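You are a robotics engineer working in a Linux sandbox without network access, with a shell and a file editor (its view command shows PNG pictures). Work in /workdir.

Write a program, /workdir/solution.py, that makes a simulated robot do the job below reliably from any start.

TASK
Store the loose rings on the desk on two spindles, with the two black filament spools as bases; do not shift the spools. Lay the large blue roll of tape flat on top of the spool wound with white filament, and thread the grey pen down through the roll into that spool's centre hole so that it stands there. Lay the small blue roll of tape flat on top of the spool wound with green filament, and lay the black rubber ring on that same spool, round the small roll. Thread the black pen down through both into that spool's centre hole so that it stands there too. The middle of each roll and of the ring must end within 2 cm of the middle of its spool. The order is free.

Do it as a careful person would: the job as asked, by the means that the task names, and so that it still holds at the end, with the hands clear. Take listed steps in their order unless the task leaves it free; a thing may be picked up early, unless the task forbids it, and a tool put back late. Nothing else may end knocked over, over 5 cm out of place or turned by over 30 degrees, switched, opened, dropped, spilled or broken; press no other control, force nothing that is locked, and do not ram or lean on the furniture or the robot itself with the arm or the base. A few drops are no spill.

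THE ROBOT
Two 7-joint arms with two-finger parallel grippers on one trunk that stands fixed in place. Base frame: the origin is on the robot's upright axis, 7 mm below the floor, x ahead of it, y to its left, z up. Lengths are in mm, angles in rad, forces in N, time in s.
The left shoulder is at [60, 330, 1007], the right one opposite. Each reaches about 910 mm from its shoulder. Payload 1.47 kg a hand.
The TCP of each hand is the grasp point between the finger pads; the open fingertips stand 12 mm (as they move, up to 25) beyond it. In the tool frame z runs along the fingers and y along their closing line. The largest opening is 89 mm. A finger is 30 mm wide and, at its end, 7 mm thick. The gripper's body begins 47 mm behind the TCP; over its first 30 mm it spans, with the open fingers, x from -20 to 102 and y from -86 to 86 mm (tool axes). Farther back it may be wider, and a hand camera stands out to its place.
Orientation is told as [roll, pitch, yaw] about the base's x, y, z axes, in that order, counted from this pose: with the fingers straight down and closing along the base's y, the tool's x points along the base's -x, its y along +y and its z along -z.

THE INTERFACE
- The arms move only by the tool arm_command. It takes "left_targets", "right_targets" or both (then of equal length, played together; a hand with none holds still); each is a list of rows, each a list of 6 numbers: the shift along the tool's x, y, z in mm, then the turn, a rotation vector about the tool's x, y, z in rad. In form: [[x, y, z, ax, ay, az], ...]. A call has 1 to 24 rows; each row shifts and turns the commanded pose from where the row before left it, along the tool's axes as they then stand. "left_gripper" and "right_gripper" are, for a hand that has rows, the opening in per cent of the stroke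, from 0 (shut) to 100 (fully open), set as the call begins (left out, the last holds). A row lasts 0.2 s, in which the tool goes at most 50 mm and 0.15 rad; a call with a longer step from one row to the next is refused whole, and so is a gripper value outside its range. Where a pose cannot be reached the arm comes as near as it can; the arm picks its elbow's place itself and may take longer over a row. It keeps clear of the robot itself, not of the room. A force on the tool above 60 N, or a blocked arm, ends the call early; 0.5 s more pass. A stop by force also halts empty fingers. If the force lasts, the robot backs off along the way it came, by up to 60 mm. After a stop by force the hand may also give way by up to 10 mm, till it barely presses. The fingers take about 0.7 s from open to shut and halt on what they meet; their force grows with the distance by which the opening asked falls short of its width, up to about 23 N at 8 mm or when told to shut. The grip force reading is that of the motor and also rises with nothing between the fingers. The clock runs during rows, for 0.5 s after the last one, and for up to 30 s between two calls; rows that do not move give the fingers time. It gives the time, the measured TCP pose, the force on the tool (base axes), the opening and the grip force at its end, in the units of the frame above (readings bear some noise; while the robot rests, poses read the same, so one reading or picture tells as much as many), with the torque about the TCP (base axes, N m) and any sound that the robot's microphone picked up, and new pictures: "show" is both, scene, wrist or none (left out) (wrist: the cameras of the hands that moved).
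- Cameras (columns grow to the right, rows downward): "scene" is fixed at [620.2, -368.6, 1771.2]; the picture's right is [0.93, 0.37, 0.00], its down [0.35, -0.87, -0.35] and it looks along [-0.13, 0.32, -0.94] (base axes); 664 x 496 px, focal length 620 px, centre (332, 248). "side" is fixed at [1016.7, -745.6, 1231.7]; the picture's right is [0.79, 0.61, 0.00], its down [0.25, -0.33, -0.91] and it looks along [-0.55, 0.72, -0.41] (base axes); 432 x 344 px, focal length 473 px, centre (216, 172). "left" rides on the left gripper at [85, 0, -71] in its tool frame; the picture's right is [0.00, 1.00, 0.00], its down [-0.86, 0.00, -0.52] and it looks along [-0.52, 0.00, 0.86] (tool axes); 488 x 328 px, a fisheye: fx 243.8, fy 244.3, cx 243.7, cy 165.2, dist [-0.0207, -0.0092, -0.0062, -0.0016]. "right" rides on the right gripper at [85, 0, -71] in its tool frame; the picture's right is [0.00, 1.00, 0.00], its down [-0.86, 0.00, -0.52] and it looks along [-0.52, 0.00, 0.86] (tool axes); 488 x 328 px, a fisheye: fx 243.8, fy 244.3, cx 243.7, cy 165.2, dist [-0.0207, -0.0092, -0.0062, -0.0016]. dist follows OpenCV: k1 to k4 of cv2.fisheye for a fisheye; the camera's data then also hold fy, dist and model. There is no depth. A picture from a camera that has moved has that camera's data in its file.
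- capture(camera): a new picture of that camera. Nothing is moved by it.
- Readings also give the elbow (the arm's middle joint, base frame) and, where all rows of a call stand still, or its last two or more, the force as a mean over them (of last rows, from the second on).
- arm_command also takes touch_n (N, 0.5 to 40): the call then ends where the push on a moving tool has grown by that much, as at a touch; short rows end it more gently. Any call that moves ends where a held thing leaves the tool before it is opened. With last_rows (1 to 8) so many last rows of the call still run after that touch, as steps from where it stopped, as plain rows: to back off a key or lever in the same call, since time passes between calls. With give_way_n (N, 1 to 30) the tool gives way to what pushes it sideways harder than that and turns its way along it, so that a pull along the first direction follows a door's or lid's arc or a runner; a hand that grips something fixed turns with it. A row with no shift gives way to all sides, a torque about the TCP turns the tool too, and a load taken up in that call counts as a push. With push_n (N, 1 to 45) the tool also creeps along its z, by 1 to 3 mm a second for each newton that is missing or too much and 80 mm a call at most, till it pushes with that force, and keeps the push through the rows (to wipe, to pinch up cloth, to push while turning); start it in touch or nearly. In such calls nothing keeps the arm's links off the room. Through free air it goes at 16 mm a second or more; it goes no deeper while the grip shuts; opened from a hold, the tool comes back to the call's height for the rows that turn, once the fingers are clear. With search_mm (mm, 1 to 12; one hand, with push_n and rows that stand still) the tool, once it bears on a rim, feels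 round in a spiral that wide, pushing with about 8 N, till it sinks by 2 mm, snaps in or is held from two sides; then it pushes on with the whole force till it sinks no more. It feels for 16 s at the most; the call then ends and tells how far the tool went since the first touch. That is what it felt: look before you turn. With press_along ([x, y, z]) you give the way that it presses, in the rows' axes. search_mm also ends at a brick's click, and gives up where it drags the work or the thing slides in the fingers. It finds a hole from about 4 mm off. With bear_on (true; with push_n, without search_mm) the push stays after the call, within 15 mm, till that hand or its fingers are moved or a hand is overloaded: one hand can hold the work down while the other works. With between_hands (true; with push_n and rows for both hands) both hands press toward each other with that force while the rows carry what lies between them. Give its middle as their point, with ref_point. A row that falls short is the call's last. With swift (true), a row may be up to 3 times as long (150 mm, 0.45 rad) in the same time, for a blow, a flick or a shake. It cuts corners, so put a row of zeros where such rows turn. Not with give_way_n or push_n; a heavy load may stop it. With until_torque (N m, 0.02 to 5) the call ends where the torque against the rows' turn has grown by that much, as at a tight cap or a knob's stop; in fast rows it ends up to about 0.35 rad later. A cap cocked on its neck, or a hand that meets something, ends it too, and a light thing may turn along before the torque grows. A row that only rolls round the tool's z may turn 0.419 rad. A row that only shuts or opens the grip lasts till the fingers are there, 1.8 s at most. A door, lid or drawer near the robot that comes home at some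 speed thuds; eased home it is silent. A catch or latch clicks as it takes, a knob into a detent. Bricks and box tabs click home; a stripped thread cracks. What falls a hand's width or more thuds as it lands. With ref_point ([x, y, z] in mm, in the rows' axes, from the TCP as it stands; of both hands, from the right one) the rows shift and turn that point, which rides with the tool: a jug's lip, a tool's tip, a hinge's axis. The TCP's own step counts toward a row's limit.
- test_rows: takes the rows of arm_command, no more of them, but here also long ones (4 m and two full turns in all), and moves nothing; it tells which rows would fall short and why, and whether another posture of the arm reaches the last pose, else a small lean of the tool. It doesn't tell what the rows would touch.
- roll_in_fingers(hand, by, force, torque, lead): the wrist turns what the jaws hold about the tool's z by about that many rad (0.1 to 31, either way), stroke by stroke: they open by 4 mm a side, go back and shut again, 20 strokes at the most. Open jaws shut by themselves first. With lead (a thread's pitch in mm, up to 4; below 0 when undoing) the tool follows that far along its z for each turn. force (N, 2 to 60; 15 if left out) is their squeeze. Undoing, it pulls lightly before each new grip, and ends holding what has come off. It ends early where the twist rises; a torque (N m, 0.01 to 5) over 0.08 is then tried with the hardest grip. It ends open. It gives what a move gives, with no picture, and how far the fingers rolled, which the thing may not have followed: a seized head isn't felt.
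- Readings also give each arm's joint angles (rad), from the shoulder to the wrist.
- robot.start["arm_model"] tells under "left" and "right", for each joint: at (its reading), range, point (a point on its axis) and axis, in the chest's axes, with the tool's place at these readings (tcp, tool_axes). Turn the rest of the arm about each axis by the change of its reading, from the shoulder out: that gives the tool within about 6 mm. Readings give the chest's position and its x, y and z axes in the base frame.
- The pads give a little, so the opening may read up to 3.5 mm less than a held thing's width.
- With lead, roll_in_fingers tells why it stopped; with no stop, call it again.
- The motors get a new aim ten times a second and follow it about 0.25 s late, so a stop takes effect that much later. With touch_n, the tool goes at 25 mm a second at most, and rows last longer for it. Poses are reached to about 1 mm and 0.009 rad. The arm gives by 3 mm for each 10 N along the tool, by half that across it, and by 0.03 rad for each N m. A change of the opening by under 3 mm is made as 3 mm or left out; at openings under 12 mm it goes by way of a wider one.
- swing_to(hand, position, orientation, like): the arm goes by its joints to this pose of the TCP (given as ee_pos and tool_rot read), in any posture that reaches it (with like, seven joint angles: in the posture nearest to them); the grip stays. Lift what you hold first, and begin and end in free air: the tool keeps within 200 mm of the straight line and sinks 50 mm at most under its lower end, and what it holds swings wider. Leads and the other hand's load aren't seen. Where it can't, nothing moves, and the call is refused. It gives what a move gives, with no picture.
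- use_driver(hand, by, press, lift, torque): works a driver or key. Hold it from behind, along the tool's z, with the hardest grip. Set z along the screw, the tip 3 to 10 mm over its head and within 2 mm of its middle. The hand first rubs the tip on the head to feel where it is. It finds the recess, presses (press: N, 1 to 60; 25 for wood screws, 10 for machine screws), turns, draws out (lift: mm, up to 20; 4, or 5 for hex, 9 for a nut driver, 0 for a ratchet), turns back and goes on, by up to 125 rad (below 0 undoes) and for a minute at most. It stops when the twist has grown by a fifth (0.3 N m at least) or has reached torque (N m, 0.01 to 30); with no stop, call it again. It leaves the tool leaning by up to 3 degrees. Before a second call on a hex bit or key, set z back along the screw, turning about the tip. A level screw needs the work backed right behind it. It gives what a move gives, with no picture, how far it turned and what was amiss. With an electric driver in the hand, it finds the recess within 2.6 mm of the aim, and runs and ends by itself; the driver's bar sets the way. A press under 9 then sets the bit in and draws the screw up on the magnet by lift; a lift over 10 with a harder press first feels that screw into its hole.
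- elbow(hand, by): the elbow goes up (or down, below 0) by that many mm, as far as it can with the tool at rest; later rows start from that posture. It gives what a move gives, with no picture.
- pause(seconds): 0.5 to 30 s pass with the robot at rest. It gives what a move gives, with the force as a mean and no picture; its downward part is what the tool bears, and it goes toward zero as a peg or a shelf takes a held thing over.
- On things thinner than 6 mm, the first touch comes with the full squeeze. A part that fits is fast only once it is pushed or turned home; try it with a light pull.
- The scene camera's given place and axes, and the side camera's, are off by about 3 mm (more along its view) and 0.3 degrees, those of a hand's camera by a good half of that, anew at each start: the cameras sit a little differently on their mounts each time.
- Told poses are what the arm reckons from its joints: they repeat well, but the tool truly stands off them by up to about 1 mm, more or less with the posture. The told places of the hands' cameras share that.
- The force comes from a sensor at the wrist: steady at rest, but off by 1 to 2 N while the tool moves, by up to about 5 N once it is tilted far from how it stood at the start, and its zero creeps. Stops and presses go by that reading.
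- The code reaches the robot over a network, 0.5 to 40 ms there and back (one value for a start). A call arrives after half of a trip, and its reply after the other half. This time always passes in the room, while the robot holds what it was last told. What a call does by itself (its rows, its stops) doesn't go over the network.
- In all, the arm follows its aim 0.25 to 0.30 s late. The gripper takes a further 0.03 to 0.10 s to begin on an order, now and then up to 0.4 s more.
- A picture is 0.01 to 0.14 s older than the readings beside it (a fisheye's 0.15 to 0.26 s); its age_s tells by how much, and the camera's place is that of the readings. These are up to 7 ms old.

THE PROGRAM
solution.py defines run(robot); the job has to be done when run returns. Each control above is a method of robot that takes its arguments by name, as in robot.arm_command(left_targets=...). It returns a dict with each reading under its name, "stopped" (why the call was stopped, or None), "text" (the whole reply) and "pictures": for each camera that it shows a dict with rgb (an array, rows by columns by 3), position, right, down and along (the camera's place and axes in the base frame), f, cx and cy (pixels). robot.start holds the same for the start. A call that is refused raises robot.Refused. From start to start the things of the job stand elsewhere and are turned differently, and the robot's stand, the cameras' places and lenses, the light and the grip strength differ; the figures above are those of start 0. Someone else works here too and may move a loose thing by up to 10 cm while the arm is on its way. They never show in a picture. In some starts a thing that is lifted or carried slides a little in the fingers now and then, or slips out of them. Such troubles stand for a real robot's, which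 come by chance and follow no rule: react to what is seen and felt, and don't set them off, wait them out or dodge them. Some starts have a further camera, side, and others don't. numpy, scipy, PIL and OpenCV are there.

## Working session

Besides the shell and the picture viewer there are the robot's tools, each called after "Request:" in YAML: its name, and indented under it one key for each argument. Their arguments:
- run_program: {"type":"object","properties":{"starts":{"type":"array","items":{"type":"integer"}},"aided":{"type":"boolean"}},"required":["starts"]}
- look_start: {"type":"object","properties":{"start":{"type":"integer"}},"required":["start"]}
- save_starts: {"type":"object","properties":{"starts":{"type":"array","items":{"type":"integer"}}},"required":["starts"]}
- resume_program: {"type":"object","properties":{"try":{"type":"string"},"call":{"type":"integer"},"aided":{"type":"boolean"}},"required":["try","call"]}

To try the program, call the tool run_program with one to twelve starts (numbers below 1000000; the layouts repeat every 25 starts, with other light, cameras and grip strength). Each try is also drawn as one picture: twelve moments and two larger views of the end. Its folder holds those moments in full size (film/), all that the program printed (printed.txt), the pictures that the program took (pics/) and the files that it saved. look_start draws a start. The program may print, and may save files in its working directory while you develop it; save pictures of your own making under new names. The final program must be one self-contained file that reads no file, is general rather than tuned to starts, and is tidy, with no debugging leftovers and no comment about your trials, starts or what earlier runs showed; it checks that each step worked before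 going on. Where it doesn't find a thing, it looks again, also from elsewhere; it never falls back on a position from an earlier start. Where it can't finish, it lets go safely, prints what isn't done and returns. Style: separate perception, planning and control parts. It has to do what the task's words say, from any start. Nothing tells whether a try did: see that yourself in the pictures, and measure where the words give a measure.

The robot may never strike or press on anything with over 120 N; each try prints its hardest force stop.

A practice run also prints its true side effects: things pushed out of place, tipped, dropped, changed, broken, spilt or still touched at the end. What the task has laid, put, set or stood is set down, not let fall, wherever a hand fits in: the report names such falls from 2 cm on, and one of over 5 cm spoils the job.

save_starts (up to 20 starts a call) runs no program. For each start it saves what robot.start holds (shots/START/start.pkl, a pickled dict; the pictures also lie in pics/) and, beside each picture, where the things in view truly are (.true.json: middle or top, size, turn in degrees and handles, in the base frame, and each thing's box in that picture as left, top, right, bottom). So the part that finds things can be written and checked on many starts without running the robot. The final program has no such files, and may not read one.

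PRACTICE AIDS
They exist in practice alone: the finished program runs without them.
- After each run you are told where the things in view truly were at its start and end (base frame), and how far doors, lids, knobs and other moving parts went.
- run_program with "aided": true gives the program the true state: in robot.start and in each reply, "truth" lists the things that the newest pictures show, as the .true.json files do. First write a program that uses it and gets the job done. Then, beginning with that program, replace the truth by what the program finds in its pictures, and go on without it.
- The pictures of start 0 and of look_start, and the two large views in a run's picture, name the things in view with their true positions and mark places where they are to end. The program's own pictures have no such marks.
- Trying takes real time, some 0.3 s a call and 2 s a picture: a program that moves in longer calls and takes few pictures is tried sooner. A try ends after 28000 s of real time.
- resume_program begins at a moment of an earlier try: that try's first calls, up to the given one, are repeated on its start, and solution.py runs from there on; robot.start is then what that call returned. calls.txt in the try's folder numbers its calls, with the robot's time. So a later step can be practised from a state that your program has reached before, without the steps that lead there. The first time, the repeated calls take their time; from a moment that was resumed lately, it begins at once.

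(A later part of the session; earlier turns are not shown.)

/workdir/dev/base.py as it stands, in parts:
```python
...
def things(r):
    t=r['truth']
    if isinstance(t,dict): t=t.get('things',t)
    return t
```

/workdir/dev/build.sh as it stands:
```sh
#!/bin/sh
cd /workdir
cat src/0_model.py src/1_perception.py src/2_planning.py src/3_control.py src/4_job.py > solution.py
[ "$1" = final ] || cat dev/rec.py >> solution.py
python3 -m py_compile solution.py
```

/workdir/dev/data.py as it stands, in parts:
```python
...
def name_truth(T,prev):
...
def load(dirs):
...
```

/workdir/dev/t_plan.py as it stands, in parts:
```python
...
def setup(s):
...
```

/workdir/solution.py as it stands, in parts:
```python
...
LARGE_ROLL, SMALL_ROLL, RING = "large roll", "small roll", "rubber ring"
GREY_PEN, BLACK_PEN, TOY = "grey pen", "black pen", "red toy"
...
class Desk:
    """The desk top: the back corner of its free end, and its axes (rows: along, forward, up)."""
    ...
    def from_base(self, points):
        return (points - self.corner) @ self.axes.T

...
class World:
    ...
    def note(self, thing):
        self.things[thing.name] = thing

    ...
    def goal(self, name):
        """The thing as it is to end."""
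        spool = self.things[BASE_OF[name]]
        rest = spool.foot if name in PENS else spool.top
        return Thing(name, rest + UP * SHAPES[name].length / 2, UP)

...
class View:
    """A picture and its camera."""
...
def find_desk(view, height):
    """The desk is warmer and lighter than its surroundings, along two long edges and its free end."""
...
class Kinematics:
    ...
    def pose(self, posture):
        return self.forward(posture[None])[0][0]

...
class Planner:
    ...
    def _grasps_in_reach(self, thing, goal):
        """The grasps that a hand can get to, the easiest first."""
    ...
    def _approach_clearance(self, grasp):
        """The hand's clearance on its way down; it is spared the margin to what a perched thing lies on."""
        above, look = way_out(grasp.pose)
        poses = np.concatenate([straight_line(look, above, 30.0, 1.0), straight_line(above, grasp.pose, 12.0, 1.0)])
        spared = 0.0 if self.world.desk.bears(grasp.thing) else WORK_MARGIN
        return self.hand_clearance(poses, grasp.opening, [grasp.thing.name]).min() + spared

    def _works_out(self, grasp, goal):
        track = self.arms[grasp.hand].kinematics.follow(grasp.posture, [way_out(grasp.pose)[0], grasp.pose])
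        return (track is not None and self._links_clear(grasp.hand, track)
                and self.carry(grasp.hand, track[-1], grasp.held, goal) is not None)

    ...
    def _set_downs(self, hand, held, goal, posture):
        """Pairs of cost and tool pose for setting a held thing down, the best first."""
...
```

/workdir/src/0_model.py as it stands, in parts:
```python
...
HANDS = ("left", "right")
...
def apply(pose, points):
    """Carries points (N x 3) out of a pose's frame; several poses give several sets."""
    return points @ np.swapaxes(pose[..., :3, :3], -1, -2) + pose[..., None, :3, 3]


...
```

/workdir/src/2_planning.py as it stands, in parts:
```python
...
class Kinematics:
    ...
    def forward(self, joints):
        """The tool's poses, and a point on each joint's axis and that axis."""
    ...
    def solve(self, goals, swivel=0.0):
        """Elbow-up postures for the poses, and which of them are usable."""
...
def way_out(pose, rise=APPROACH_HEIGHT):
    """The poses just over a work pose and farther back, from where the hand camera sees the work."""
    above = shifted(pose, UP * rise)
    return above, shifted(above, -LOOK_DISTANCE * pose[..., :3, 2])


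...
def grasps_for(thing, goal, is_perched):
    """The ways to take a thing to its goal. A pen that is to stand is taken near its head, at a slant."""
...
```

View /tmp/a.png

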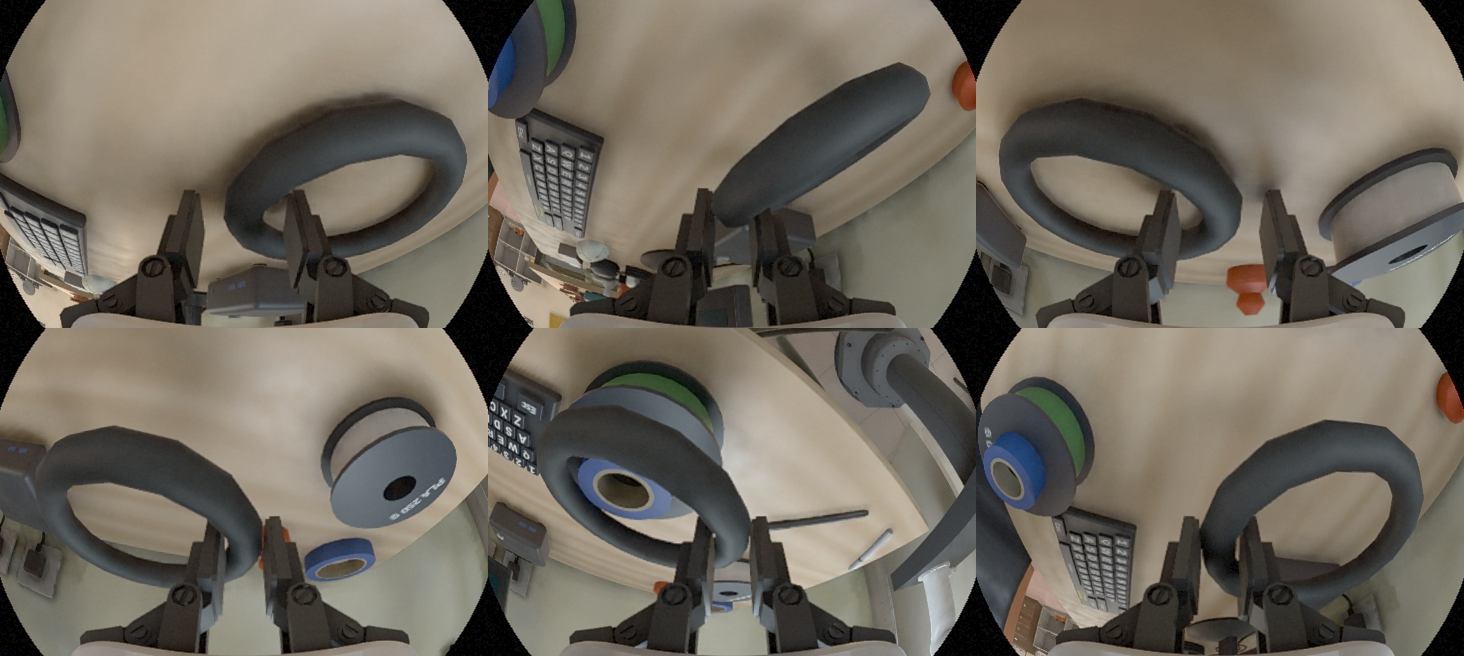

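```bash
cd /workdir && dev/build.sh final && tail -5 solution.py && grep -nE "open\(|pickle|truth|import " solution.py; grep -n "#" solution.py | grep -v "# ==" ; wc solution.py; cp solution.py dev/final_v1.py
```

```text
                self.release(arm)


def run(robot):
    Job(robot).run()
6:from contextlib import suppress
7:from dataclasses import dataclass, field, replace
8:from functools import lru_cache
9:from itertools import product
11:import cv2
12:import numpy as np
13:from scipy import ndimage
14:from scipy.spatial.distance import cdist
15:from scipy.spatial.transform import Rotation
18:# Model of the workplace
53:# What goes on which spool, in working order: the pens come last, as they stand in the way.
58:# The share by which a grip shortens the rubber ring along the closing line.
64:# Keep-out boxes round the fittings, in the frame of the desk as it is found in the pictures:
65:# along the desk from its free end, forward from its back edge, up from its top.
370:# Perception
373:# Tones are mixes of log red, green and blue: lightness, warmth and greenness.
460:    # The ends of a fingertip's edges: across the finger, outward from its pad, forward from its end.
947:# Planning
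963:# The ring is set down a little towards the hand, so that it rests firmly as the fingers open.
1443:# Control
1554:# The job
1606:    # ---------------------------------------------------------------- getting about
1627:    # ---------------------------------------------------------------- looking
1708:    # ---------------------------------------------------------------- handling
 1859 10437 93676 solution.py
```

Request:
run_program:
  starts: [15,16,17,18,19,20,21,22,23,24]
  aided: false

```text
start 15: the program ran to its end; ended at 289 s after 199 calls; force stops 0; side effects: none; picture: runs/033_start15/film.png
truly, at the start (base frame, mm): masking tape middle [715.0, 155.0, 743.0], turned 32.0 degrees; filament spool middle [563.0, -44.0, 750.0], turned 126.0 degrees; pen middle [378.0, -30.0, 735.0], turned -37.0 degrees; insulating tape middle [524.0, 141.0, 740.0], turned 22.0 degrees; filament spool middle [676.0, -236.0, 750.0], turned -152.0 degrees; ball stand middle [829.0, -80.0, 740.0], turned 46.0 degrees; pen middle [464.0, -199.0, 735.0], turned -33.0 degrees; flannel shirt middle [437.0, 626.0, 1430.0], turned -49.0 degrees
truly, at the end (base frame, mm): masking tape middle [563.0, -43.0, 783.0], turned 3.0 degrees; filament spool middle [563.0, -44.0, 750.0], turned 126.0 degrees; pen middle [563.0, -41.0, 800.0], turned 80.0 degrees; insulating tape middle [676.0, -236.0, 780.0], turned -12.0 degrees; filament spool middle [676.0, -236.0, 750.0], turned -152.0 degrees; ball stand middle [669.0, -232.0, 780.0], turned -56.0 degrees; pen middle [678.0, -235.0, 800.0], turned -84.0 degrees; flannel shirt middle [437.0, 626.0, 1430.0], turned -49.0 degrees
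truly, parts that move: keyboard one key slides from 0 (shut) to 3 (open) mm: -0 at the start, -0 to -0 on the way, -0 at the end; keyboard letter q key slides from 0 (shut) to 3 (open) mm: -0 at the start, -0 to -0 on the way, -0 at the end; keyboard letter a key slides from 0 (shut) to 3 (open) mm: -0 at the start, -0 to -0 on the way, -0 at the end; keyboard esc key slides from 0 (shut) to 3 (open) mm: -0 at the start, -0 to -0 on the way, -0 at the end; keyboard two key slides from 0 (shut) to 3 (open) mm: -0 at the start, -0 to -0 on the way, -0 at the end; keyboard letter z key slides from 0 (shut) to 3 (open) mm: -0 at the start, -0 to -0 on the way, -0 at the end; keyboard letter w key slides from 0 (shut) to 3 (open) mm: -0 at the start, -0 to -0 on the way, -0 at the end; keyboard letter s key slides from 0 (shut) to 3 (open) mm: -0 at the start, -0 to -0 on the way, -0 at the end

start 16: the program ran to its end; ended at 519 s after 331 calls; force stops 0; side effects: none; picture: runs/033_start16/film.png
truly, at the start (base frame, mm): masking tape middle [692.0, 153.0, 758.0], turned 39.0 degrees; filament spool middle [596.0, -75.0, 765.0], turned 134.0 degrees; pen middle [464.0, 19.0, 750.0], turned 13.0 degrees; insulating tape middle [559.0, 115.0, 755.0], turned -32.0 degrees; filament spool middle [669.0, -209.0, 765.0], turned -127.0 degrees; ball stand middle [894.0, -40.0, 755.0], turned 39.0 degrees; pen middle [558.0, -284.0, 750.0], turned -61.0 degrees; flannel shirt middle [411.0, 604.0, 1445.0], turned -46.0 degrees
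truly, at the end (base frame, mm): masking tape middle [595.0, -76.0, 798.0], turned 19.0 degrees; filament spool middle [596.0, -75.0, 765.0], turned 134.0 degrees; pen middle [596.0, -77.0, 815.0], turned 2.0 degrees; insulating tape middle [669.0, -209.0, 795.0], turned -61.0 degrees; filament spool middle [669.0, -209.0, 765.0], turned -127.0 degrees; ball stand middle [894.0, -40.0, 755.0], turned 39.0 degrees; pen middle [677.0, -223.0, 812.0], turned -59.0 degrees; flannel shirt middle [411.0, 604.0, 1445.0], turned -46.0 degrees
truly, parts that move: keyboard one key slides from 0 (shut) to 3 (open) mm: -0 at the start, -0 to -0 on the way, -0 at the end; keyboard esc key slides from 0 (shut) to 3 (open) mm: -0 at the start, -0 to -0 on the way, -0 at the end; keyboard letter q key slides from 0 (shut) to 3 (open) mm: -0 at the start, -0 to -0 on the way, -0 at the end; keyboard letter a key slides from 0 (shut) to 3 (open) mm: -0 at the start, -0 to -0 on the way, -0 at the end; keyboard letter z key slides from 0 (shut) to 3 (open) mm: -0 at the start, -0 to -0 on the way, -0 at the end; keyboard two key slides from 0 (shut) to 3 (open) mm: -0 at the start, -0 to -0 on the way, -0 at the end; keyboard letter w key slides from 0 (shut) to 3 (open) mm: -0 at the start, -0 to -0 on the way, -0 at the end; keyboard letter s key slides from 0 (shut) to 3 (open) mm: -0 at the start, -0 to -0 on the way, -0 at the end
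Setback: there is no way to take the rubber ring.
Setback: there is no way to take the rubber ring.
Setback: there is no way to take the rubber ring.
Setback: there is no way to take the rubber ring.
Setback: there is no way to take the rubber ring.
Setback: there is no way to take the rubber ring.
Setback: there is no way to take the rubber ring.
Setback: there is no way to take the rubber ring.
Setback: there is no way to take the rubber ring.
Not done: the rubber ring is not on the green spool.

start 17: the program ran to its end; ended at 260 s after 183 calls; force stops 0; side effects: none; picture: runs/033_start17/film.png
truly, at the start (base frame, mm): masking tape middle [413.0, 609.0, 757.0], turned 13.0 degrees; filament spool middle [535.0, 419.0, 765.0], turned -7.0 degrees; pen middle [454.0, 288.0, 749.0], turned -149.0 degrees; insulating tape middle [344.0, 376.0, 754.0], turned 106.0 degrees; filament spool middle [685.0, 175.0, 765.0], turned 158.0 degrees; ball stand middle [743.0, 569.0, 755.0], turned 12.0 degrees; pen middle [445.0, 170.0, 749.0], turned -161.0 degrees; rubber stress toy middle [596.0, 568.0, 771.0], turned -7.0 degrees
truly, at the end (base frame, mm): masking tape middle [536.0, 418.0, 797.0], turned -13.0 degrees; filament spool middle [535.0, 419.0, 765.0], turned -7.0 degrees; pen middle [537.0, 419.0, 815.0], turned -109.0 degrees; insulating tape middle [686.0, 171.0, 794.0], turned 85.0 degrees; filament spool middle [685.0, 175.0, 765.0], turned 158.0 degrees; ball stand middle [688.0, 172.0, 795.0], turned -32.0 degrees; pen middle [687.0, 174.0, 815.0], turned -162.0 degrees
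truly, parts that move: keyboard esc key slides from 0 (shut) to 3 (open) mm: -0 at the start, -0 to -0 on the way, -0 at the end; keyboard letter a key slides from 0 (shut) to 3 (open) mm: -0 at the start, -0 to -0 on the way, -0 at the end; keyboard letter q key slides from 0 (shut) to 3 (open) mm: -0 at the start, -0 to -0 on the way, -0 at the end; keyboard letter z key slides from 0 (shut) to 3 (open) mm: -0 at the start, -0 to -0 on the way, -0 at the end; keyboard one key slides from 0 (shut) to 3 (open) mm: -0 at the start, -0 to -0 on the way, -0 at the end; keyboard letter s key slides from 0 (shut) to 3 (open) mm: -0 at the start, -0 to -0 on the way, -0 at the end; keyboard letter w key slides from 0 (shut) to 3 (open) mm: -0 at the start, -0 to -0 on the way, -0 at the end; keyboard two key slides from 0 (shut) to 3 (open) mm: -0 at the start, -0 to -0 on the way, -0 at the end

start 18: the program ran to its end; ended at 279 s after 185 calls; force stops 0; side effects: none; picture: runs/033_start18/film.png
truly, at the start (base frame, mm): masking tape middle [638.0, 309.0, 751.0], turned 57.0 degrees; filament spool middle [620.0, 54.0, 758.0], turned 54.0 degrees; pen middle [395.0, -16.0, 743.0], turned 81.0 degrees; insulating tape middle [497.0, 194.0, 748.0], turned -38.0 degrees; filament spool middle [668.0, -167.0, 758.0], turned -40.0 degrees; ball stand middle [862.0, 82.0, 748.0], turned -48.0 degrees; pen middle [496.0, -162.0, 743.0], turned -18.0 degrees; keyboard esc key middle [730.0, -271.0, 753.0], slid to -0.0 (shut 0.0, open 3.0)
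truly, at the end (base frame, mm): masking tape middle [618.0, 52.0, 791.0], turned 32.0 degrees; filament spool middle [620.0, 54.0, 758.0], turned 54.0 degrees; pen middle [620.0, 54.0, 808.0], turned -77.0 degrees; insulating tape middle [666.0, -167.0, 788.0], turned -72.0 degrees; filament spool middle [668.0, -168.0, 758.0], turned -40.0 degrees; ball stand middle [661.0, -167.0, 788.0], turned -94.0 degrees; pen middle [668.0, -167.0, 808.0], turned 86.0 degrees; flannel shirt middle [366.0, 684.0, 1438.0], turned -44.0 degrees
truly, parts that move: keyboard esc key slides from 0 (shut) to 3 (open) mm: -0 at the start, -0 to -0 on the way, -0 at the end; keyboard one key slides from 0 (shut) to 3 (open) mm: -0 at the start, -0 to -0 on the way, -0 at the end; keyboard letter q key slides from 0 (shut) to 3 (open) mm: -0 at the start, -0 to -0 on the way, -0 at the end; keyboard letter a key slides from 0 (shut) to 3 (open) mm: -0 at the start, -0 to -0 on the way, -0 at the end; keyboard two key slides from 0 (shut) to 3 (open) mm: -0 at the start, -0 to -0 on the way, -0 at the end; keyboard letter w key slides from 0 (shut) to 3 (open) mm: -0 at the start, -0 to -0 on the way, -0 at the end; keyboard letter z key slides from 0 (shut) to 3 (open) mm: -0 at the start, -0 to -0 on the way, -0 at the end; keyboard letter s key slides from 0 (shut) to 3 (open) mm: -0 at the start, -0 to -0 on the way, -0 at the end

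start 19: the program ran to its end; ended at 320 s after 212 calls; force stops 0; side effects: none; picture: runs/033_start19/film.png
truly, at the start (base frame, mm): masking tape middle [470.0, 639.0, 761.0], turned -40.0 degrees; filament spool middle [536.0, 399.0, 768.0], turned -5.0 degrees; pen middle [305.0, 280.0, 753.0], turned 77.0 degrees; insulating tape middle [425.0, 475.0, 758.0], turned 103.0 degrees; filament spool middle [689.0, 310.0, 768.0], turned 31.0 degrees; ball stand middle [718.0, 522.0, 758.0], turned -5.0 degrees; pen middle [504.0, 194.0, 753.0], turned -176.0 degrees; rubber stress toy middle [590.0, 595.0, 774.0], turned -5.0 degrees
truly, at the end (base frame, mm): masking tape middle [536.0, 397.0, 801.0], turned -70.0 degrees; filament spool middle [536.0, 399.0, 768.0], turned -5.0 degrees; pen middle [534.0, 399.0, 819.0], turned 70.0 degrees; insulating tape middle [689.0, 310.0, 798.0], turned 92.0 degrees; filament spool middle [689.0, 310.0, 768.0], turned 31.0 degrees; ball stand middle [688.0, 318.0, 798.0], turned -21.0 degrees; pen middle [691.0, 311.0, 819.0], turned 108.0 degrees; flannel shirt middle [-54.0, 754.0, 1448.0], turned -6.0 degrees
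truly, parts that move: keyboard one key slides from 0 (shut) to 3 (open) mm: -0 at the start, -0 to -0 on the way, -0 at the end; keyboard letter q key slides from 0 (shut) to 3 (open) mm: -0 at the start, -0 to -0 on the way, -0 at the end; keyboard letter a key slides from 0 (shut) to 3 (open) mm: -0 at the start, -0 to -0 on the way, -0 at the end; keyboard esc key slides from 0 (shut) to 3 (open) mm: -0 at the start, -0 to -0 on the way, -0 at the end; keyboard two key slides from 0 (shut) to 3 (open) mm: -0 at the start, -0 to -0 on the way, -0 at the end; keyboard letter z key slides from 0 (shut) to 3 (open) mm: -0 at the start, -0 to -0 on the way, -0 at the end; keyboard letter w key slides from 0 (shut) to 3 (open) mm: -0 at the start, -0 to -0 on the way, -0 at the end; keyboard letter s key slides from 0 (shut) to 3 (open) mm: -0 at the start, -0 to -0 on the way, -0 at the end

start 20: the program ran to its end; ended at 276 s after 186 calls; force stops 0; side effects: none; picture: runs/033_start20/film.png
truly, at the start (base frame, mm): masking tape middle [554.0, 207.0, 760.0], turned -145.0 degrees; filament spool middle [566.0, 3.0, 768.0], turned -47.0 degrees; pen middle [483.0, 123.0, 752.0], turned 117.0 degrees; insulating tape middle [450.0, -56.0, 757.0], turned 23.0 degrees; filament spool middle [622.0, -159.0, 768.0], turned 25.0 degrees; ball stand middle [794.0, -49.0, 758.0], turned -47.0 degrees; pen middle [547.0, -292.0, 752.0], turned -17.0 degrees; rubber stress toy middle [745.0, 91.0, 774.0], turned -47.0 degrees
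truly, at the end (base frame, mm): masking tape middle [566.0, 1.0, 800.0], turned -159.0 degrees; filament spool middle [566.0, 3.0, 768.0], turned -47.0 degrees; pen middle [565.0, 2.0, 818.0], turned 45.0 degrees; insulating tape middle [621.0, -159.0, 797.0], turned 3.0 degrees; filament spool middle [622.0, -159.0, 768.0], turned 25.0 degrees; ball stand middle [627.0, -155.0, 798.0], turned -140.0 degrees; pen middle [621.0, -158.0, 818.0], turned -90.0 degrees; flannel shirt middle [364.0, 634.0, 1447.0], turned -47.0 degrees
truly, parts that move: keyboard esc key slides from 0 (shut) to 3 (open) mm: -0 at the start, -0 to -0 on the way, -0 at the end; keyboard one key slides from 0 (shut) to 3 (open) mm: -0 at the start, -0 to -0 on the way, -0 at the end; keyboard letter q key slides from 0 (shut) to 3 (open) mm: -0 at the start, -0 to -0 on the way, -0 at the end; keyboard letter a key slides from 0 (shut) to 3 (open) mm: -0 at the start, -0 to -0 on the way, -0 at the end; keyboard letter z key slides from 0 (shut) to 3 (open) mm: -0 at the start, -0 to -0 on the way, -0 at the end; keyboard two key slides from 0 (shut) to 3 (open) mm: -0 at the start, -0 to -0 on the way, -0 at the end; keyboard letter w key slides from 0 (shut) to 3 (open) mm: -0 at the start, -0 to -0 on the way, -0 at the end; keyboard letter s key slides from 0 (shut) to 3 (open) mm: -0 at the start, -0 to -0 on the way, -0 at the end

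start 21: the program ran to its end; ended at 281 s after 200 calls; force stops 0; side effects: none; picture: runs/033_start21/film.png
truly, at the start (base frame, mm): masking tape middle [718.0, 205.0, 744.0], turned -42.0 degrees; filament spool middle [654.0, 36.0, 752.0], turned -127.0 degrees; pen middle [402.0, 48.0, 736.0], turned -127.0 degrees; insulating tape middle [552.0, 94.0, 741.0], turned 139.0 degrees; filament spool middle [693.0, -140.0, 752.0], turned 43.0 degrees; ball stand middle [837.0, -11.0, 742.0], turned -42.0 degrees; pen middle [540.0, -203.0, 736.0], turned 157.0 degrees; flannel shirt middle [357.0, 638.0, 1431.0], turned -42.0 degrees; keyboard esc key middle [749.0, -306.0, 747.0], slid to -0.0 (shut 0.0, open 3.0); keyboard letter z key middle [772.0, -300.0, 747.0], slid to -0.0 (shut 0.0, open 3.0); keyboard letter a key middle [780.0, -281.0, 747.0], slid to -0.0 (shut 0.0, open 3.0); keyboard letter x key middle [786.0, -314.0, 747.0], slid to -0.0 (shut 0.0, open 3.0); keyboard letter q key middle [790.0, -263.0, 747.0], slid to -0.0 (shut 0.0, open 3.0); keyboard letter s key middle [794.0, -294.0, 747.0], slid to -0.0 (shut 0.0, open 3.0); keyboard one key middle [798.0, -243.0, 747.0], slid to -0.0 (shut 0.0, open 3.0); keyboard letter w key middle [804.0, -277.0, 747.0], slid to -0.0 (shut 0.0, open 3.0)
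truly, at the end (base frame, mm): masking tape middle [653.0, 37.0, 784.0], turned -60.0 degrees; filament spool middle [654.0, 36.0, 752.0], turned -127.0 degrees; pen middle [652.0, 43.0, 802.0], turned -140.0 degrees; insulating tape middle [693.0, -140.0, 781.0], turned 109.0 degrees; filament spool middle [693.0, -140.0, 752.0], turned 43.0 degrees; ball stand middle [687.0, -145.0, 782.0], turned 43.0 degrees; pen middle [693.0, -141.0, 802.0], turned -38.0 degrees; flannel shirt middle [357.0, 638.0, 1431.0], turned -42.0 degrees
truly, parts that move: keyboard esc key slides from 0 (shut) to 3 (open) mm: -0 at the start, -0 to -0 on the way, -0 at the end; keyboard letter z key slides from 0 (shut) to 3 (open) mm: -0 at the start, -0 to -0 on the way, -0 at the end; keyboard letter a key slides from 0 (shut) to 3 (open) mm: -0 at the start, -0 to -0 on the way, -0 at the end; keyboard letter x key slides from 0 (shut) to 3 (open) mm: -0 at the start, -0 to -0 on the way, -0 at the end; keyboard letter q key slides from 0 (shut) to 3 (open) mm: -0 at the start, -0 to -0 on the way, -0 at the end; keyboard letter s key slides from 0 (shut) to 3 (open) mm: -0 at the start, -0 to -0 on the way, -0 at the end; keyboard one key slides from 0 (shut) to 3 (open) mm: -0 at the start, -0 to -0 on the way, -0 at the end; keyboard letter w key slides from 0 (shut) to 3 (open) mm: -0 at the start, -0 to -0 on the way, -0 at the end

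start 22: the program ran to its end; ended at 265 s after 182 calls; force stops 0; side effects: none; picture: runs/033_start22/film.png
truly, at the start (base frame, mm): masking tape middle [564.0, 364.0, 745.0], turned -38.0 degrees; filament spool middle [549.0, 68.0, 753.0], turned -58.0 degrees; pen middle [322.0, 1.0, 737.0], turned -46.0 degrees; insulating tape middle [381.0, 121.0, 742.0], turned -51.0 degrees; filament spool middle [638.0, -150.0, 753.0], turned -115.0 degrees; ball stand middle [815.0, 104.0, 743.0], turned -38.0 degrees; pen middle [441.0, -113.0, 737.0], turned 21.0 degrees; rubber stress toy middle [711.0, 189.0, 759.0], turned -38.0 degrees
truly, at the end (base frame, mm): masking tape middle [549.0, 67.0, 785.0], turned -68.0 degrees; filament spool middle [549.0, 68.0, 753.0], turned -58.0 degrees; pen middle [551.0, 67.0, 803.0], turned -20.0 degrees; insulating tape middle [638.0, -149.0, 782.0], turned -86.0 degrees; filament spool middle [638.0, -150.0, 753.0], turned -115.0 degrees; ball stand middle [630.0, -152.0, 783.0], turned -58.0 degrees; pen middle [639.0, -151.0, 803.0], turned -155.0 degrees; flannel shirt middle [256.0, 671.0, 1432.0], turned -38.0 degrees
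truly, parts that move: keyboard esc key slides from 0 (shut) to 3 (open) mm: -0 at the start, -0 to -0 on the way, -0 at the end; keyboard letter a key slides from 0 (shut) to 3 (open) mm: -0 at the start, -0 to -0 on the way, -0 at the end; keyboard letter z key slides from 0 (shut) to 3 (open) mm: -0 at the start, -0 to -0 on the way, -0 at the end; keyboard letter q key slides from 0 (shut) to 3 (open) mm: -0 at the start, -0 to -0 on the way, -0 at the end; keyboard one key slides from 0 (shut) to 3 (open) mm: -0 at the start, -0 to -0 on the way, -0 at the end; keyboard letter s key slides from 0 (shut) to 3 (open) mm: -0 at the start, -0 to -0 on the way, -0 at the end; keyboard letter w key slides from 0 (shut) to 3 (open) mm: -0 at the start, -0 to -0 on the way, -0 at the end; keyboard letter x key slides from 0 (shut) to 3 (open) mm: -0 at the start, -0 to -0 on the way, -0 at the end

start 23: the program ran to its end; ended at 276 s after 188 calls; force stops 0; side effects: none; picture: runs/033_start23/film.png
truly, at the start (base frame, mm): masking tape middle [652.0, 164.0, 748.0], turned -136.0 degrees; filament spool middle [617.0, -43.0, 755.0], turned 172.0 degrees; pen middle [401.0, -70.0, 740.0], turned -164.0 degrees; insulating tape middle [566.0, 91.0, 745.0], turned -61.0 degrees; filament spool middle [681.0, -224.0, 755.0], turned 19.0 degrees; ball stand middle [816.0, -105.0, 745.0], turned -49.0 degrees; pen middle [389.0, -194.0, 740.0], turned -53.0 degrees; flannel shirt middle [414.0, 594.0, 1435.0], turned -49.0 degrees; keyboard esc key middle [695.0, -388.0, 750.0], slid to -0.0 (shut 0.0, open 3.0); keyboard letter z key middle [719.0, -385.0, 750.0], slid to -0.0 (shut 0.0, open 3.0); keyboard letter a key middle [729.0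, -367.0, 750.0], slid to -0.0 (shut 0.0, open 3.0); keyboard letter q key middle [741.0, -350.0, 750.0], slid to -0.0 (shut 0.0, open 3.0); keyboard one key middle [751.0, -332.0, 750.0], slid to -0.0 (shut 0.0, open 3.0); keyboard letter x key middle [731.0, -401.0, 750.0], slid to -0.0 (shut 0.0, open 3.0); keyboard letter s key middle [741.0, -382.0, 750.0], slid to -0.0 (shut 0.0, open 3.0); keyboard letter w key middle [753.0, -366.0, 750.0], slid to -0.0 (shut 0.0, open 3.0)
truly, at the end (base frame, mm): masking tape middle [614.0, -44.0, 788.0], turned -156.0 degrees; filament spool middle [617.0, -43.0, 755.0], turned 172.0 degrees; pen middle [618.0, -43.0, 805.0], turned 140.0 degrees; insulating tape middle [683.0, -224.0, 785.0], turned -95.0 degrees; filament spool middle [681.0, -224.0, 755.0], turned 19.0 degrees; ball stand middle [676.0, -224.0, 785.0], turned -18.0 degrees; pen middle [684.0, -223.0, 805.0], turned 10.0 degrees; flannel shirt middle [414.0, 594.0, 1435.0], turned -49.0 degrees
truly, parts that move: keyboard esc key slides from 0 (shut) to 3 (open) mm: -0 at the start, -0 to -0 on the way, -0 at the end; keyboard letter z key slides from 0 (shut) to 3 (open) mm: -0 at the start, -0 to -0 on the way, -0 at the end; keyboard letter a key slides from 0 (shut) to 3 (open) mm: -0 at the start, -0 to -0 on the way, -0 at the end; keyboard letter q key slides from 0 (shut) to 3 (open) mm: -0 at the start, -0 to -0 on the way, -0 at the end; keyboard one key slides from 0 (shut) to 3 (open) mm: -0 at the start, -0 to -0 on the way, -0 at the end; keyboard letter x key slides from 0 (shut) to 3 (open) mm: -0 at the start, -0 to -0 on the way, -0 at the end; keyboard letter s key slides from 0 (shut) to 3 (open) mm: -0 at the start, -0 to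 -0 on the way, -0 at the end; keyboard letter w key slides from 0 (shut) to 3 (open) mm: -0 at the start, -0 to -0 on the way, -0 at the end

start 24: the program ran to its end; ended at 275 s after 190 calls; force stops 0; side effects: none; picture: runs/033_start24/film.png
truly, at the start (base frame, mm): masking tape middle [634.0, 179.0, 754.0], turned -64.0 degrees; filament spool middle [613.0, 0.0, 761.0], turned -40.0 degrees; pen middle [449.0, -128.0, 746.0], turned 171.0 degrees; insulating tape middle [533.0, 80.0, 751.0], turned 160.0 degrees; filament spool middle [699.0, -163.0, 761.0], turned -40.0 degrees; ball stand middle [799.0, -23.0, 751.0], turned -47.0 degrees; pen middle [567.0, -226.0, 746.0], turned -76.0 degrees; keyboard esc key middle [758.0, -300.0, 756.0], slid to -0.0 (shut 0.0, open 3.0); keyboard letter z key middle [781.0, -294.0, 756.0], slid to -0.0 (shut 0.0, open 3.0); keyboard letter a key middle [788.0, -274.0, 756.0], slid to -0.0 (shut 0.0, open 3.0); keyboard letter x key middle [795.0, -307.0, 756.0], slid to -0.0 (shut 0.0, open 3.0); keyboard letter s key middle [802.0, -287.0, 756.0], slid to -0.0 (shut 0.0, open 3.0); keyboard letter q key middle [797.0, -256.0, 756.0], slid to -0.0 (shut 0.0, open 3.0); keyboard letter c key middle [809.0, -320.0, 756.0], slid to -0.0 (shut 0.0, open 3.0); keyboard letter w key middle [811.0, -269.0, 756.0], slid to -0.0 (shut 0.0, open 3.0); keyboard letter d key middle [817.0, -301.0, 756.0], slid to -0.0 (shut 0.0, open 3.0)
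truly, at the end (base frame, mm): masking tape middle [614.0, 1.0, 794.0], turned -73.0 degrees; filament spool middle [613.0, 0.0, 761.0], turned -40.0 degrees; pen middle [617.0, -1.0, 811.0], turned 92.0 degrees; insulating tape middle [700.0, -163.0, 791.0], turned 130.0 degrees; filament spool middle [699.0, -163.0, 761.0], turned -40.0 degrees; ball stand middle [691.0, -162.0, 791.0], turned -15.0 degrees; pen middle [701.0, -163.0, 811.0], turned 30.0 degrees; flannel shirt middle [328.0, 627.0, 1441.0], turned -40.0 degrees
truly, parts that move: keyboard esc key slides from 0 (shut) to 3 (open) mm: -0 at the start, -0 to -0 on the way, -0 at the end; keyboard letter z key slides from 0 (shut) to 3 (open) mm: -0 at the start, -0 to -0 on the way, -0 at the end; keyboard letter a key slides from 0 (shut) to 3 (open) mm: -0 at the start, -0 to -0 on the way, -0 at the end; keyboard letter x key slides from 0 (shut) to 3 (open) mm: -0 at the start, -0 to -0 on the way, -0 at the end; keyboard letter s key slides from 0 (shut) to 3 (open) mm: -0 at the start, -0 to -0 on the way, -0 at the end; keyboard letter q key slides from 0 (shut) to 3 (open) mm: -0 at the start, -0 to -0 on the way, -0 at the end; keyboard letter c key slides from 0 (shut) to 3 (open) mm: -0 at the start, -0 to -0 on the way, -0 at the end; keyboard letter w key slides from 0 (shut) to 3 (open) mm: -0 at the start, -0 to -0 on the way, -0 at the end
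```

View /workdir/runs/033_start16/film.png

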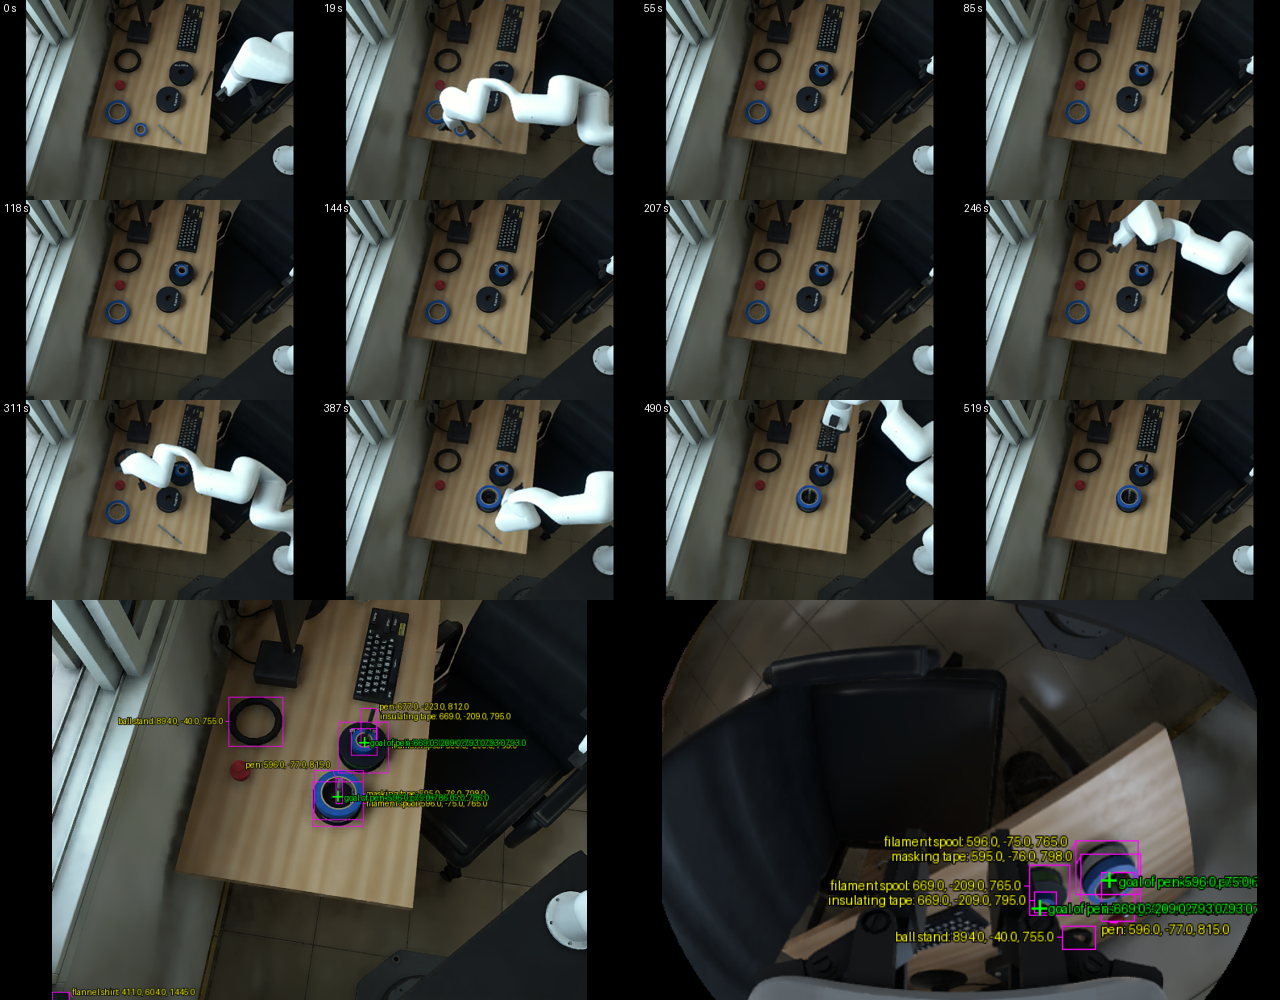

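Request:
save_starts:
  starts: [15,16,17,18,19,20,21,22,23,24]

```text
shots/15: start.pkl, pics/000_scene.true.json, pics/000_right.true.json, pics/000_left.true.json, pics/000_side.true.json
shots/16: start.pkl, pics/000_scene.true.json, pics/000_right.true.json, pics/000_left.true.json, pics/000_side.true.json
shots/17: start.pkl, pics/000_scene.true.json, pics/000_right.true.json, pics/000_left.true.json, pics/000_side.true.json
shots/18: start.pkl, pics/000_scene.true.json, pics/000_right.true.json, pics/000_left.true.json, pics/000_side.true.json
shots/19: start.pkl, pics/000_scene.true.json, pics/000_right.true.json, pics/000_left.true.json, pics/000_side.true.json
shots/20: start.pkl, pics/000_scene.true.json, pics/000_right.true.json, pics/000_left.true.json, pics/000_side.true.json
shots/21: start.pkl, pics/000_scene.true.json, pics/000_right.true.json, pics/000_left.true.json, pics/000_side.true.json
shots/22: start.pkl, pics/000_scene.true.json, pics/000_right.true.json, pics/000_left.true.json, pics/000_side.true.json
shots/23: start.pkl, pics/000_scene.true.json, pics/000_right.true.json, pics/000_left.true.json, pics/000_side.true.json
shots/24: start.pkl, pics/000_scene.true.json, pics/000_right.true.json, pics/000_left.true.json, pics/000_side.true.json
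```

```bash
cd /workdir && cat dev/t_plan.py dev/fake.py; ls shots
```

```text
# planning alone, from the true layouts
import sys,time,json,pickle; sys.path[:0]=['/workdir','/workdir/dev']
from solution import *
from data import name_truth
D=pickle.load(open('/workdir/dev/desk.pkl','rb'))
class R: pass
def setup(s):
    r=R(); r.start=pickle.load(open(f'/workdir/shots/{s}/start.pkl','rb'))
    T=name_truth(json.load(open(f'/workdir/shots/{s}/pics/000_scene.true.json'))['things'],{})
    O,u,v,z=D[s]; w=World(Desk(np.r_[O,z],np.array([[*u,0],[*v,0],[0,0,1.]])))
    for n,t in T.items():
        a=np.radians(t['yaw']); w.note(Thing(n,np.r_[t['centre'][:2],z+(4.6 if n in PENS else SHAPES[n].length/2)],np.array([np.cos(a),np.sin(a),0]) if n in PENS else UP))
    w.note(Thing(TOY,w.desk.to_base([267,98,27]),UP)); arms={h:Arm(r,h) for h in HANDS}; P=Planner(w,arms,np.array(r.start['pictures']['scene']['position']))
    for h in HANDS: arms[h].posture=P.parking(h)
    return w,arms,P
if __name__=='__main__':
  for s in map(int,sys.argv[1:]):
    w,arms,P=setup(s); o=[]
    o.append(np.round(list(P.parking_headings.values()),1))
    for n in BASE_OF:
        if n not in w.things: continue
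        t=time.time(); goal=w.goal(n); g=P.grasp(w.things[n],goal); x=''
        if not g:
            rl=P.relay(w.things[n],goal); x='RELAY'
            if not rl: o.append('NONE'); continue
            g=P.grasp(rl[1],goal)
        k=arms[g.hand].kinematics; q=k.follow(g.posture,[way_out(g.pose)[0],g.pose])[-1]
        o.append(f'{x}{g.hand[0]} c{g.cost:.1f} l{np.degrees(np.arcsin(g.pose[2,0])):.0f} o{g.opening:.0f} w{len(P.carry(g.hand,q,g.held,goal))} {time.time()-t:.0f}s'); w.note(goal); arms[g.hand].posture=g.posture
    print(s,*o,sep=' | ',flush=True)
# kinematic stand-in for the robot, to check planning offline
import sys,pickle,json,os,numpy as np
sys.path.insert(0,'/workdir'); sys.path.insert(0,'/workdir/dev')
import solution as S
from scipy.spatial.transform import Rotation
class Fake:
    class Refused(Exception): pass
    def __init__(s,n):
        s.start=pickle.load(open(f'/workdir/shots/{n}/start.pkl','rb'))
        s.start['truth']=json.load(open(f'/workdir/shots/{n}/pics/000_scene.true.json'))['things']
        s.st=dict(s.start); s.k={h:S.Kinematics(s.start['arm_model'][h],np.array(s.start['chest position'])) for h in S.HANDS}
    def put(s,h,q):
        T=s.k[h].pose(np.array(q)); s.st.update({h+'_joint angles':list(q),h+'_ee_pos':T[:3,3],h+'_tool_rot':Rotation.from_matrix(T[:3,:3]@S.FINGERS_DOWN).as_euler('xyz')}); return dict(s.st)
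    def swing_to(s,hand,like,**k): return s.put(hand,like)
    def capture(s,camera): return s.st
    def arm_command(s,**k):
        h='left' if 'left_targets' in k else 'right'; q=np.array(s.st[h+'_joint angles']); T=s.k[h].pose(q); W=[]
        if h+'_gripper' in k: s.st[h+'_width']=k[h+'_gripper']*.89 or 60
        for r in k[h+'_targets']: T=T@S.make_pose(Rotation.from_rotvec(r[3:]).as_matrix(),r[:3]); W.append(T)
        return s.put(h,s.k[h].follow(q,W)[-1])
for n in map(int,sys.argv[1:]):
    os.makedirs(f'/tmp/f/start{n}',exist_ok=True); os.chdir(f'/tmp/f/start{n}'); print('==',n); S._run(Fake(n))
0
1
10
11
12
13
14
15
16
17
18
19
2
20
21
22
23
24
3
4
5
6
7
8
9
```

```bash
cd /workdir && export OMP_NUM_THREADS=1 && python3 - <<'E'
import sys,time,json,pickle; sys.path[:0]=['/workdir','/workdir/dev']
from solution import *
from data import name_truth
import glob
D=pickle.load(open('dev/desk.pkl','rb')); print(type(D),list(D)[:30] if isinstance(D,dict) else len(D))
for s in range(25):
    T=name_truth(json.load(open(f'shots/{s}/pics/000_scene.true.json'))['things'],{})
    z=T['rubber ring']['centre'][2]-10
    if s>=15:
        f=sorted(glob.glob(f'runs/033_start{s}/pics/*_scene.png'))[1]; p=json.load(open(f[:-3]+'json')); p['rgb']=cv2.imread(f)[:,:,::-1].copy()
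        d=find_desk(View(p),z); D[s]=(d.corner[:2],d.axes[0,:2],d.axes[1,:2],z)
    O,u,v,z=D[s]; d=Desk(np.r_[O,z],np.array([[*u,0],[*v,0],[0,0,1.]]))
    print(s,len(T),*[d.from_base(np.array(T[n]['centre']))[:2].round().astype(int) if n in T else None for n in (RING,TOY,LARGE_ROLL)],T[RING]['centre'])
pickle.dump(D,open('dev/desk.pkl','wb'))
from t_plan import setup
w,arms,P=setup(16); w.note(w.goal(SMALL_ROLL)); t=w.things[RING]; goal=w.goal(RING)
G=P._grasps_in_reach(t,goal); print(len(G))
for g in G[:40]: print(g.hand,round(g.cost,1),'lean',round(np.degrees(np.arcsin(g.pose[2,0]))),g.opening,(g.pose[:3,3]-t.centre).round(),'clear',round(P._approach_clearance(g),1),len(P._set_downs(g.hand,g.held,goal,g.posture)),P._works_out(g,goal),g.posture.round(2))
print(arms['left'].kinematics.low,arms['left'].kinematics.high,arms['left'].kinematics.points)
E
```

```text
<class 'dict'> [0, 1, 2, 3, 4, 5, 6, 7, 8, 9, 10, 11, 12, 13, 14]
0 7 [405 165] None [ 87 179] [812.0, -123.0, 757.0]
1 7 [399 162] None [53 95] [646.0, 604.0, 754.0]
2 8 [402 118] [269  98] [63 81] [832.0, -142.0, 755.0]
3 7 [398 162] None [50 53] [806.0, 18.0, 747.0]
4 7 [404 139] None [131 111] [822.0, 38.0, 748.0]
5 7 [385 177] None [ 71 149] [786.0, -87.0, 751.0]
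6 8 [398 146] [263  86] [136  67] [816.0, 61.0, 743.0]
7 7 [404 163] None [144  89] [806.0, -70.0, 754.0]
8 7 [401 139] None [148  95] [811.0, -152.0, 758.0]
9 7 [403 159] None [101 141] [821.0, -62.0, 751.0]
10 7 [404 167] None [154  73] [827.0, 30.0, 757.0]
11 7 [432 119] None [119  43] [839.0, -36.0, 744.0]
12 7 [402 215] None [137  65] [813.0, -42.0, 747.0]
13 7 [415 222] None [142 193] [792.0, -194.0, 753.0]
14 8 [406 129] [267  98] [153  49] [809.0, 4.0, 749.0]
15 7 [396 179] None [144 111] [829.0, -80.0, 740.0]
16 7 [412 110] None [133 116] [894.0, -40.0, 755.0]
17 8 [405  77] [259  95] [72 76] [743.0, 569.0, 755.0]
18 7 [378  86] None [59 84] [862.0, 82.0, 748.0]
19 8 [398 154] [263  94] [139  63] [718.0, 522.0, 758.0]
20 8 [391 161] [256 100] [ 40 159] [794.0, -49.0, 758.0]
21 7 [403 160] None [170  80] [837.0, -11.0, 742.0]
22 8 [404 104] [270 100] [47 51] [815.0, 104.0, 743.0]
23 7 [405 163] None [ 94 110] [816.0, -105.0, 745.0]
24 7 [377 194] None [121 146] [799.0, -23.0, 751.0]
0
[-2.97433 -1.94458 -2.97433  0.62    -2.97433  0.3     -2.97433] [2.97433 1.97949 2.97433 3.07905 2.97433 3.02669 2.97433] [[  60.   330.  1006.9]
 [  60.   330.  1006.9]
 [ -52.5  195.5 1241.6]
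 [ -18.9  221.4 1272.6]
 [ 242.6  449.9 1324.7]
 [ 242.6  449.9 1324.7]
 [ 298.7  501.2 1227.7]]
```

```bash
cd /workdir && export OMP_NUM_THREADS=1 && python3 - <<'E'
import sys; sys.path[:0]=['/workdir','/workdir/dev']
from t_plan import *
w,arms,P=setup(16); w.note(w.goal(SMALL_ROLL)); t=w.things[RING]; goal=w.goal(RING)
k=arms['right'].kinematics
for e in (0,.2,.3,.4,.45,.5,.55,.62,.7,.8,1.):
    q=np.array([[0,.3,0,e,0,1.15,0]]); p,pts,_=k.forward(q); print(e,np.linalg.norm(pts[0,5]-pts[0,1]).round(1),end=' | ')
print('\nwrist in tool',apply(np.linalg.inv(p[0]),pts[0,5:6]).round())
G=grasps_for(t,goal,False)[::2]; poses=np.array([g.pose for g in G])
for h in HANDS:
  k=arms[h].kinematics
  for lim in (.62,.5):
    k.low[3]=lim
    a,ua=k.solve(poses); c,uc=k.solve(way_out(poses)[0]); b,ub=k.solve(way_out(poses)[1]); print(h,lim,ua.sum(),uc.sum(),ub.sum())
    if lim==.62:
      for i in np.flatnonzero(ua)[:40]: print('  lean',round(np.degrees(np.arcsin(G[i].pose[2,0]))),(G[i].pose[:3,3]-t.centre).round(),a[i].round(2),uc[i],b[i].round(2))
E
```

```text
0 636.0 | 0.2 645.6 | 0.3 648.0 | 0.4 648.8 | 0.45 648.6 | 0.5 648.0 | 0.55 647.0 | 0.62 644.9 | 0.7 641.6 | 0.8 636.0 | 1.0 620.1 | 
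wrist in tool [[ -76.    0. -247.]]
left 0.62 0 0 8
left 0.5 0 0 10
right 0.62 0 0 15
right 0.5 0 3 17
```

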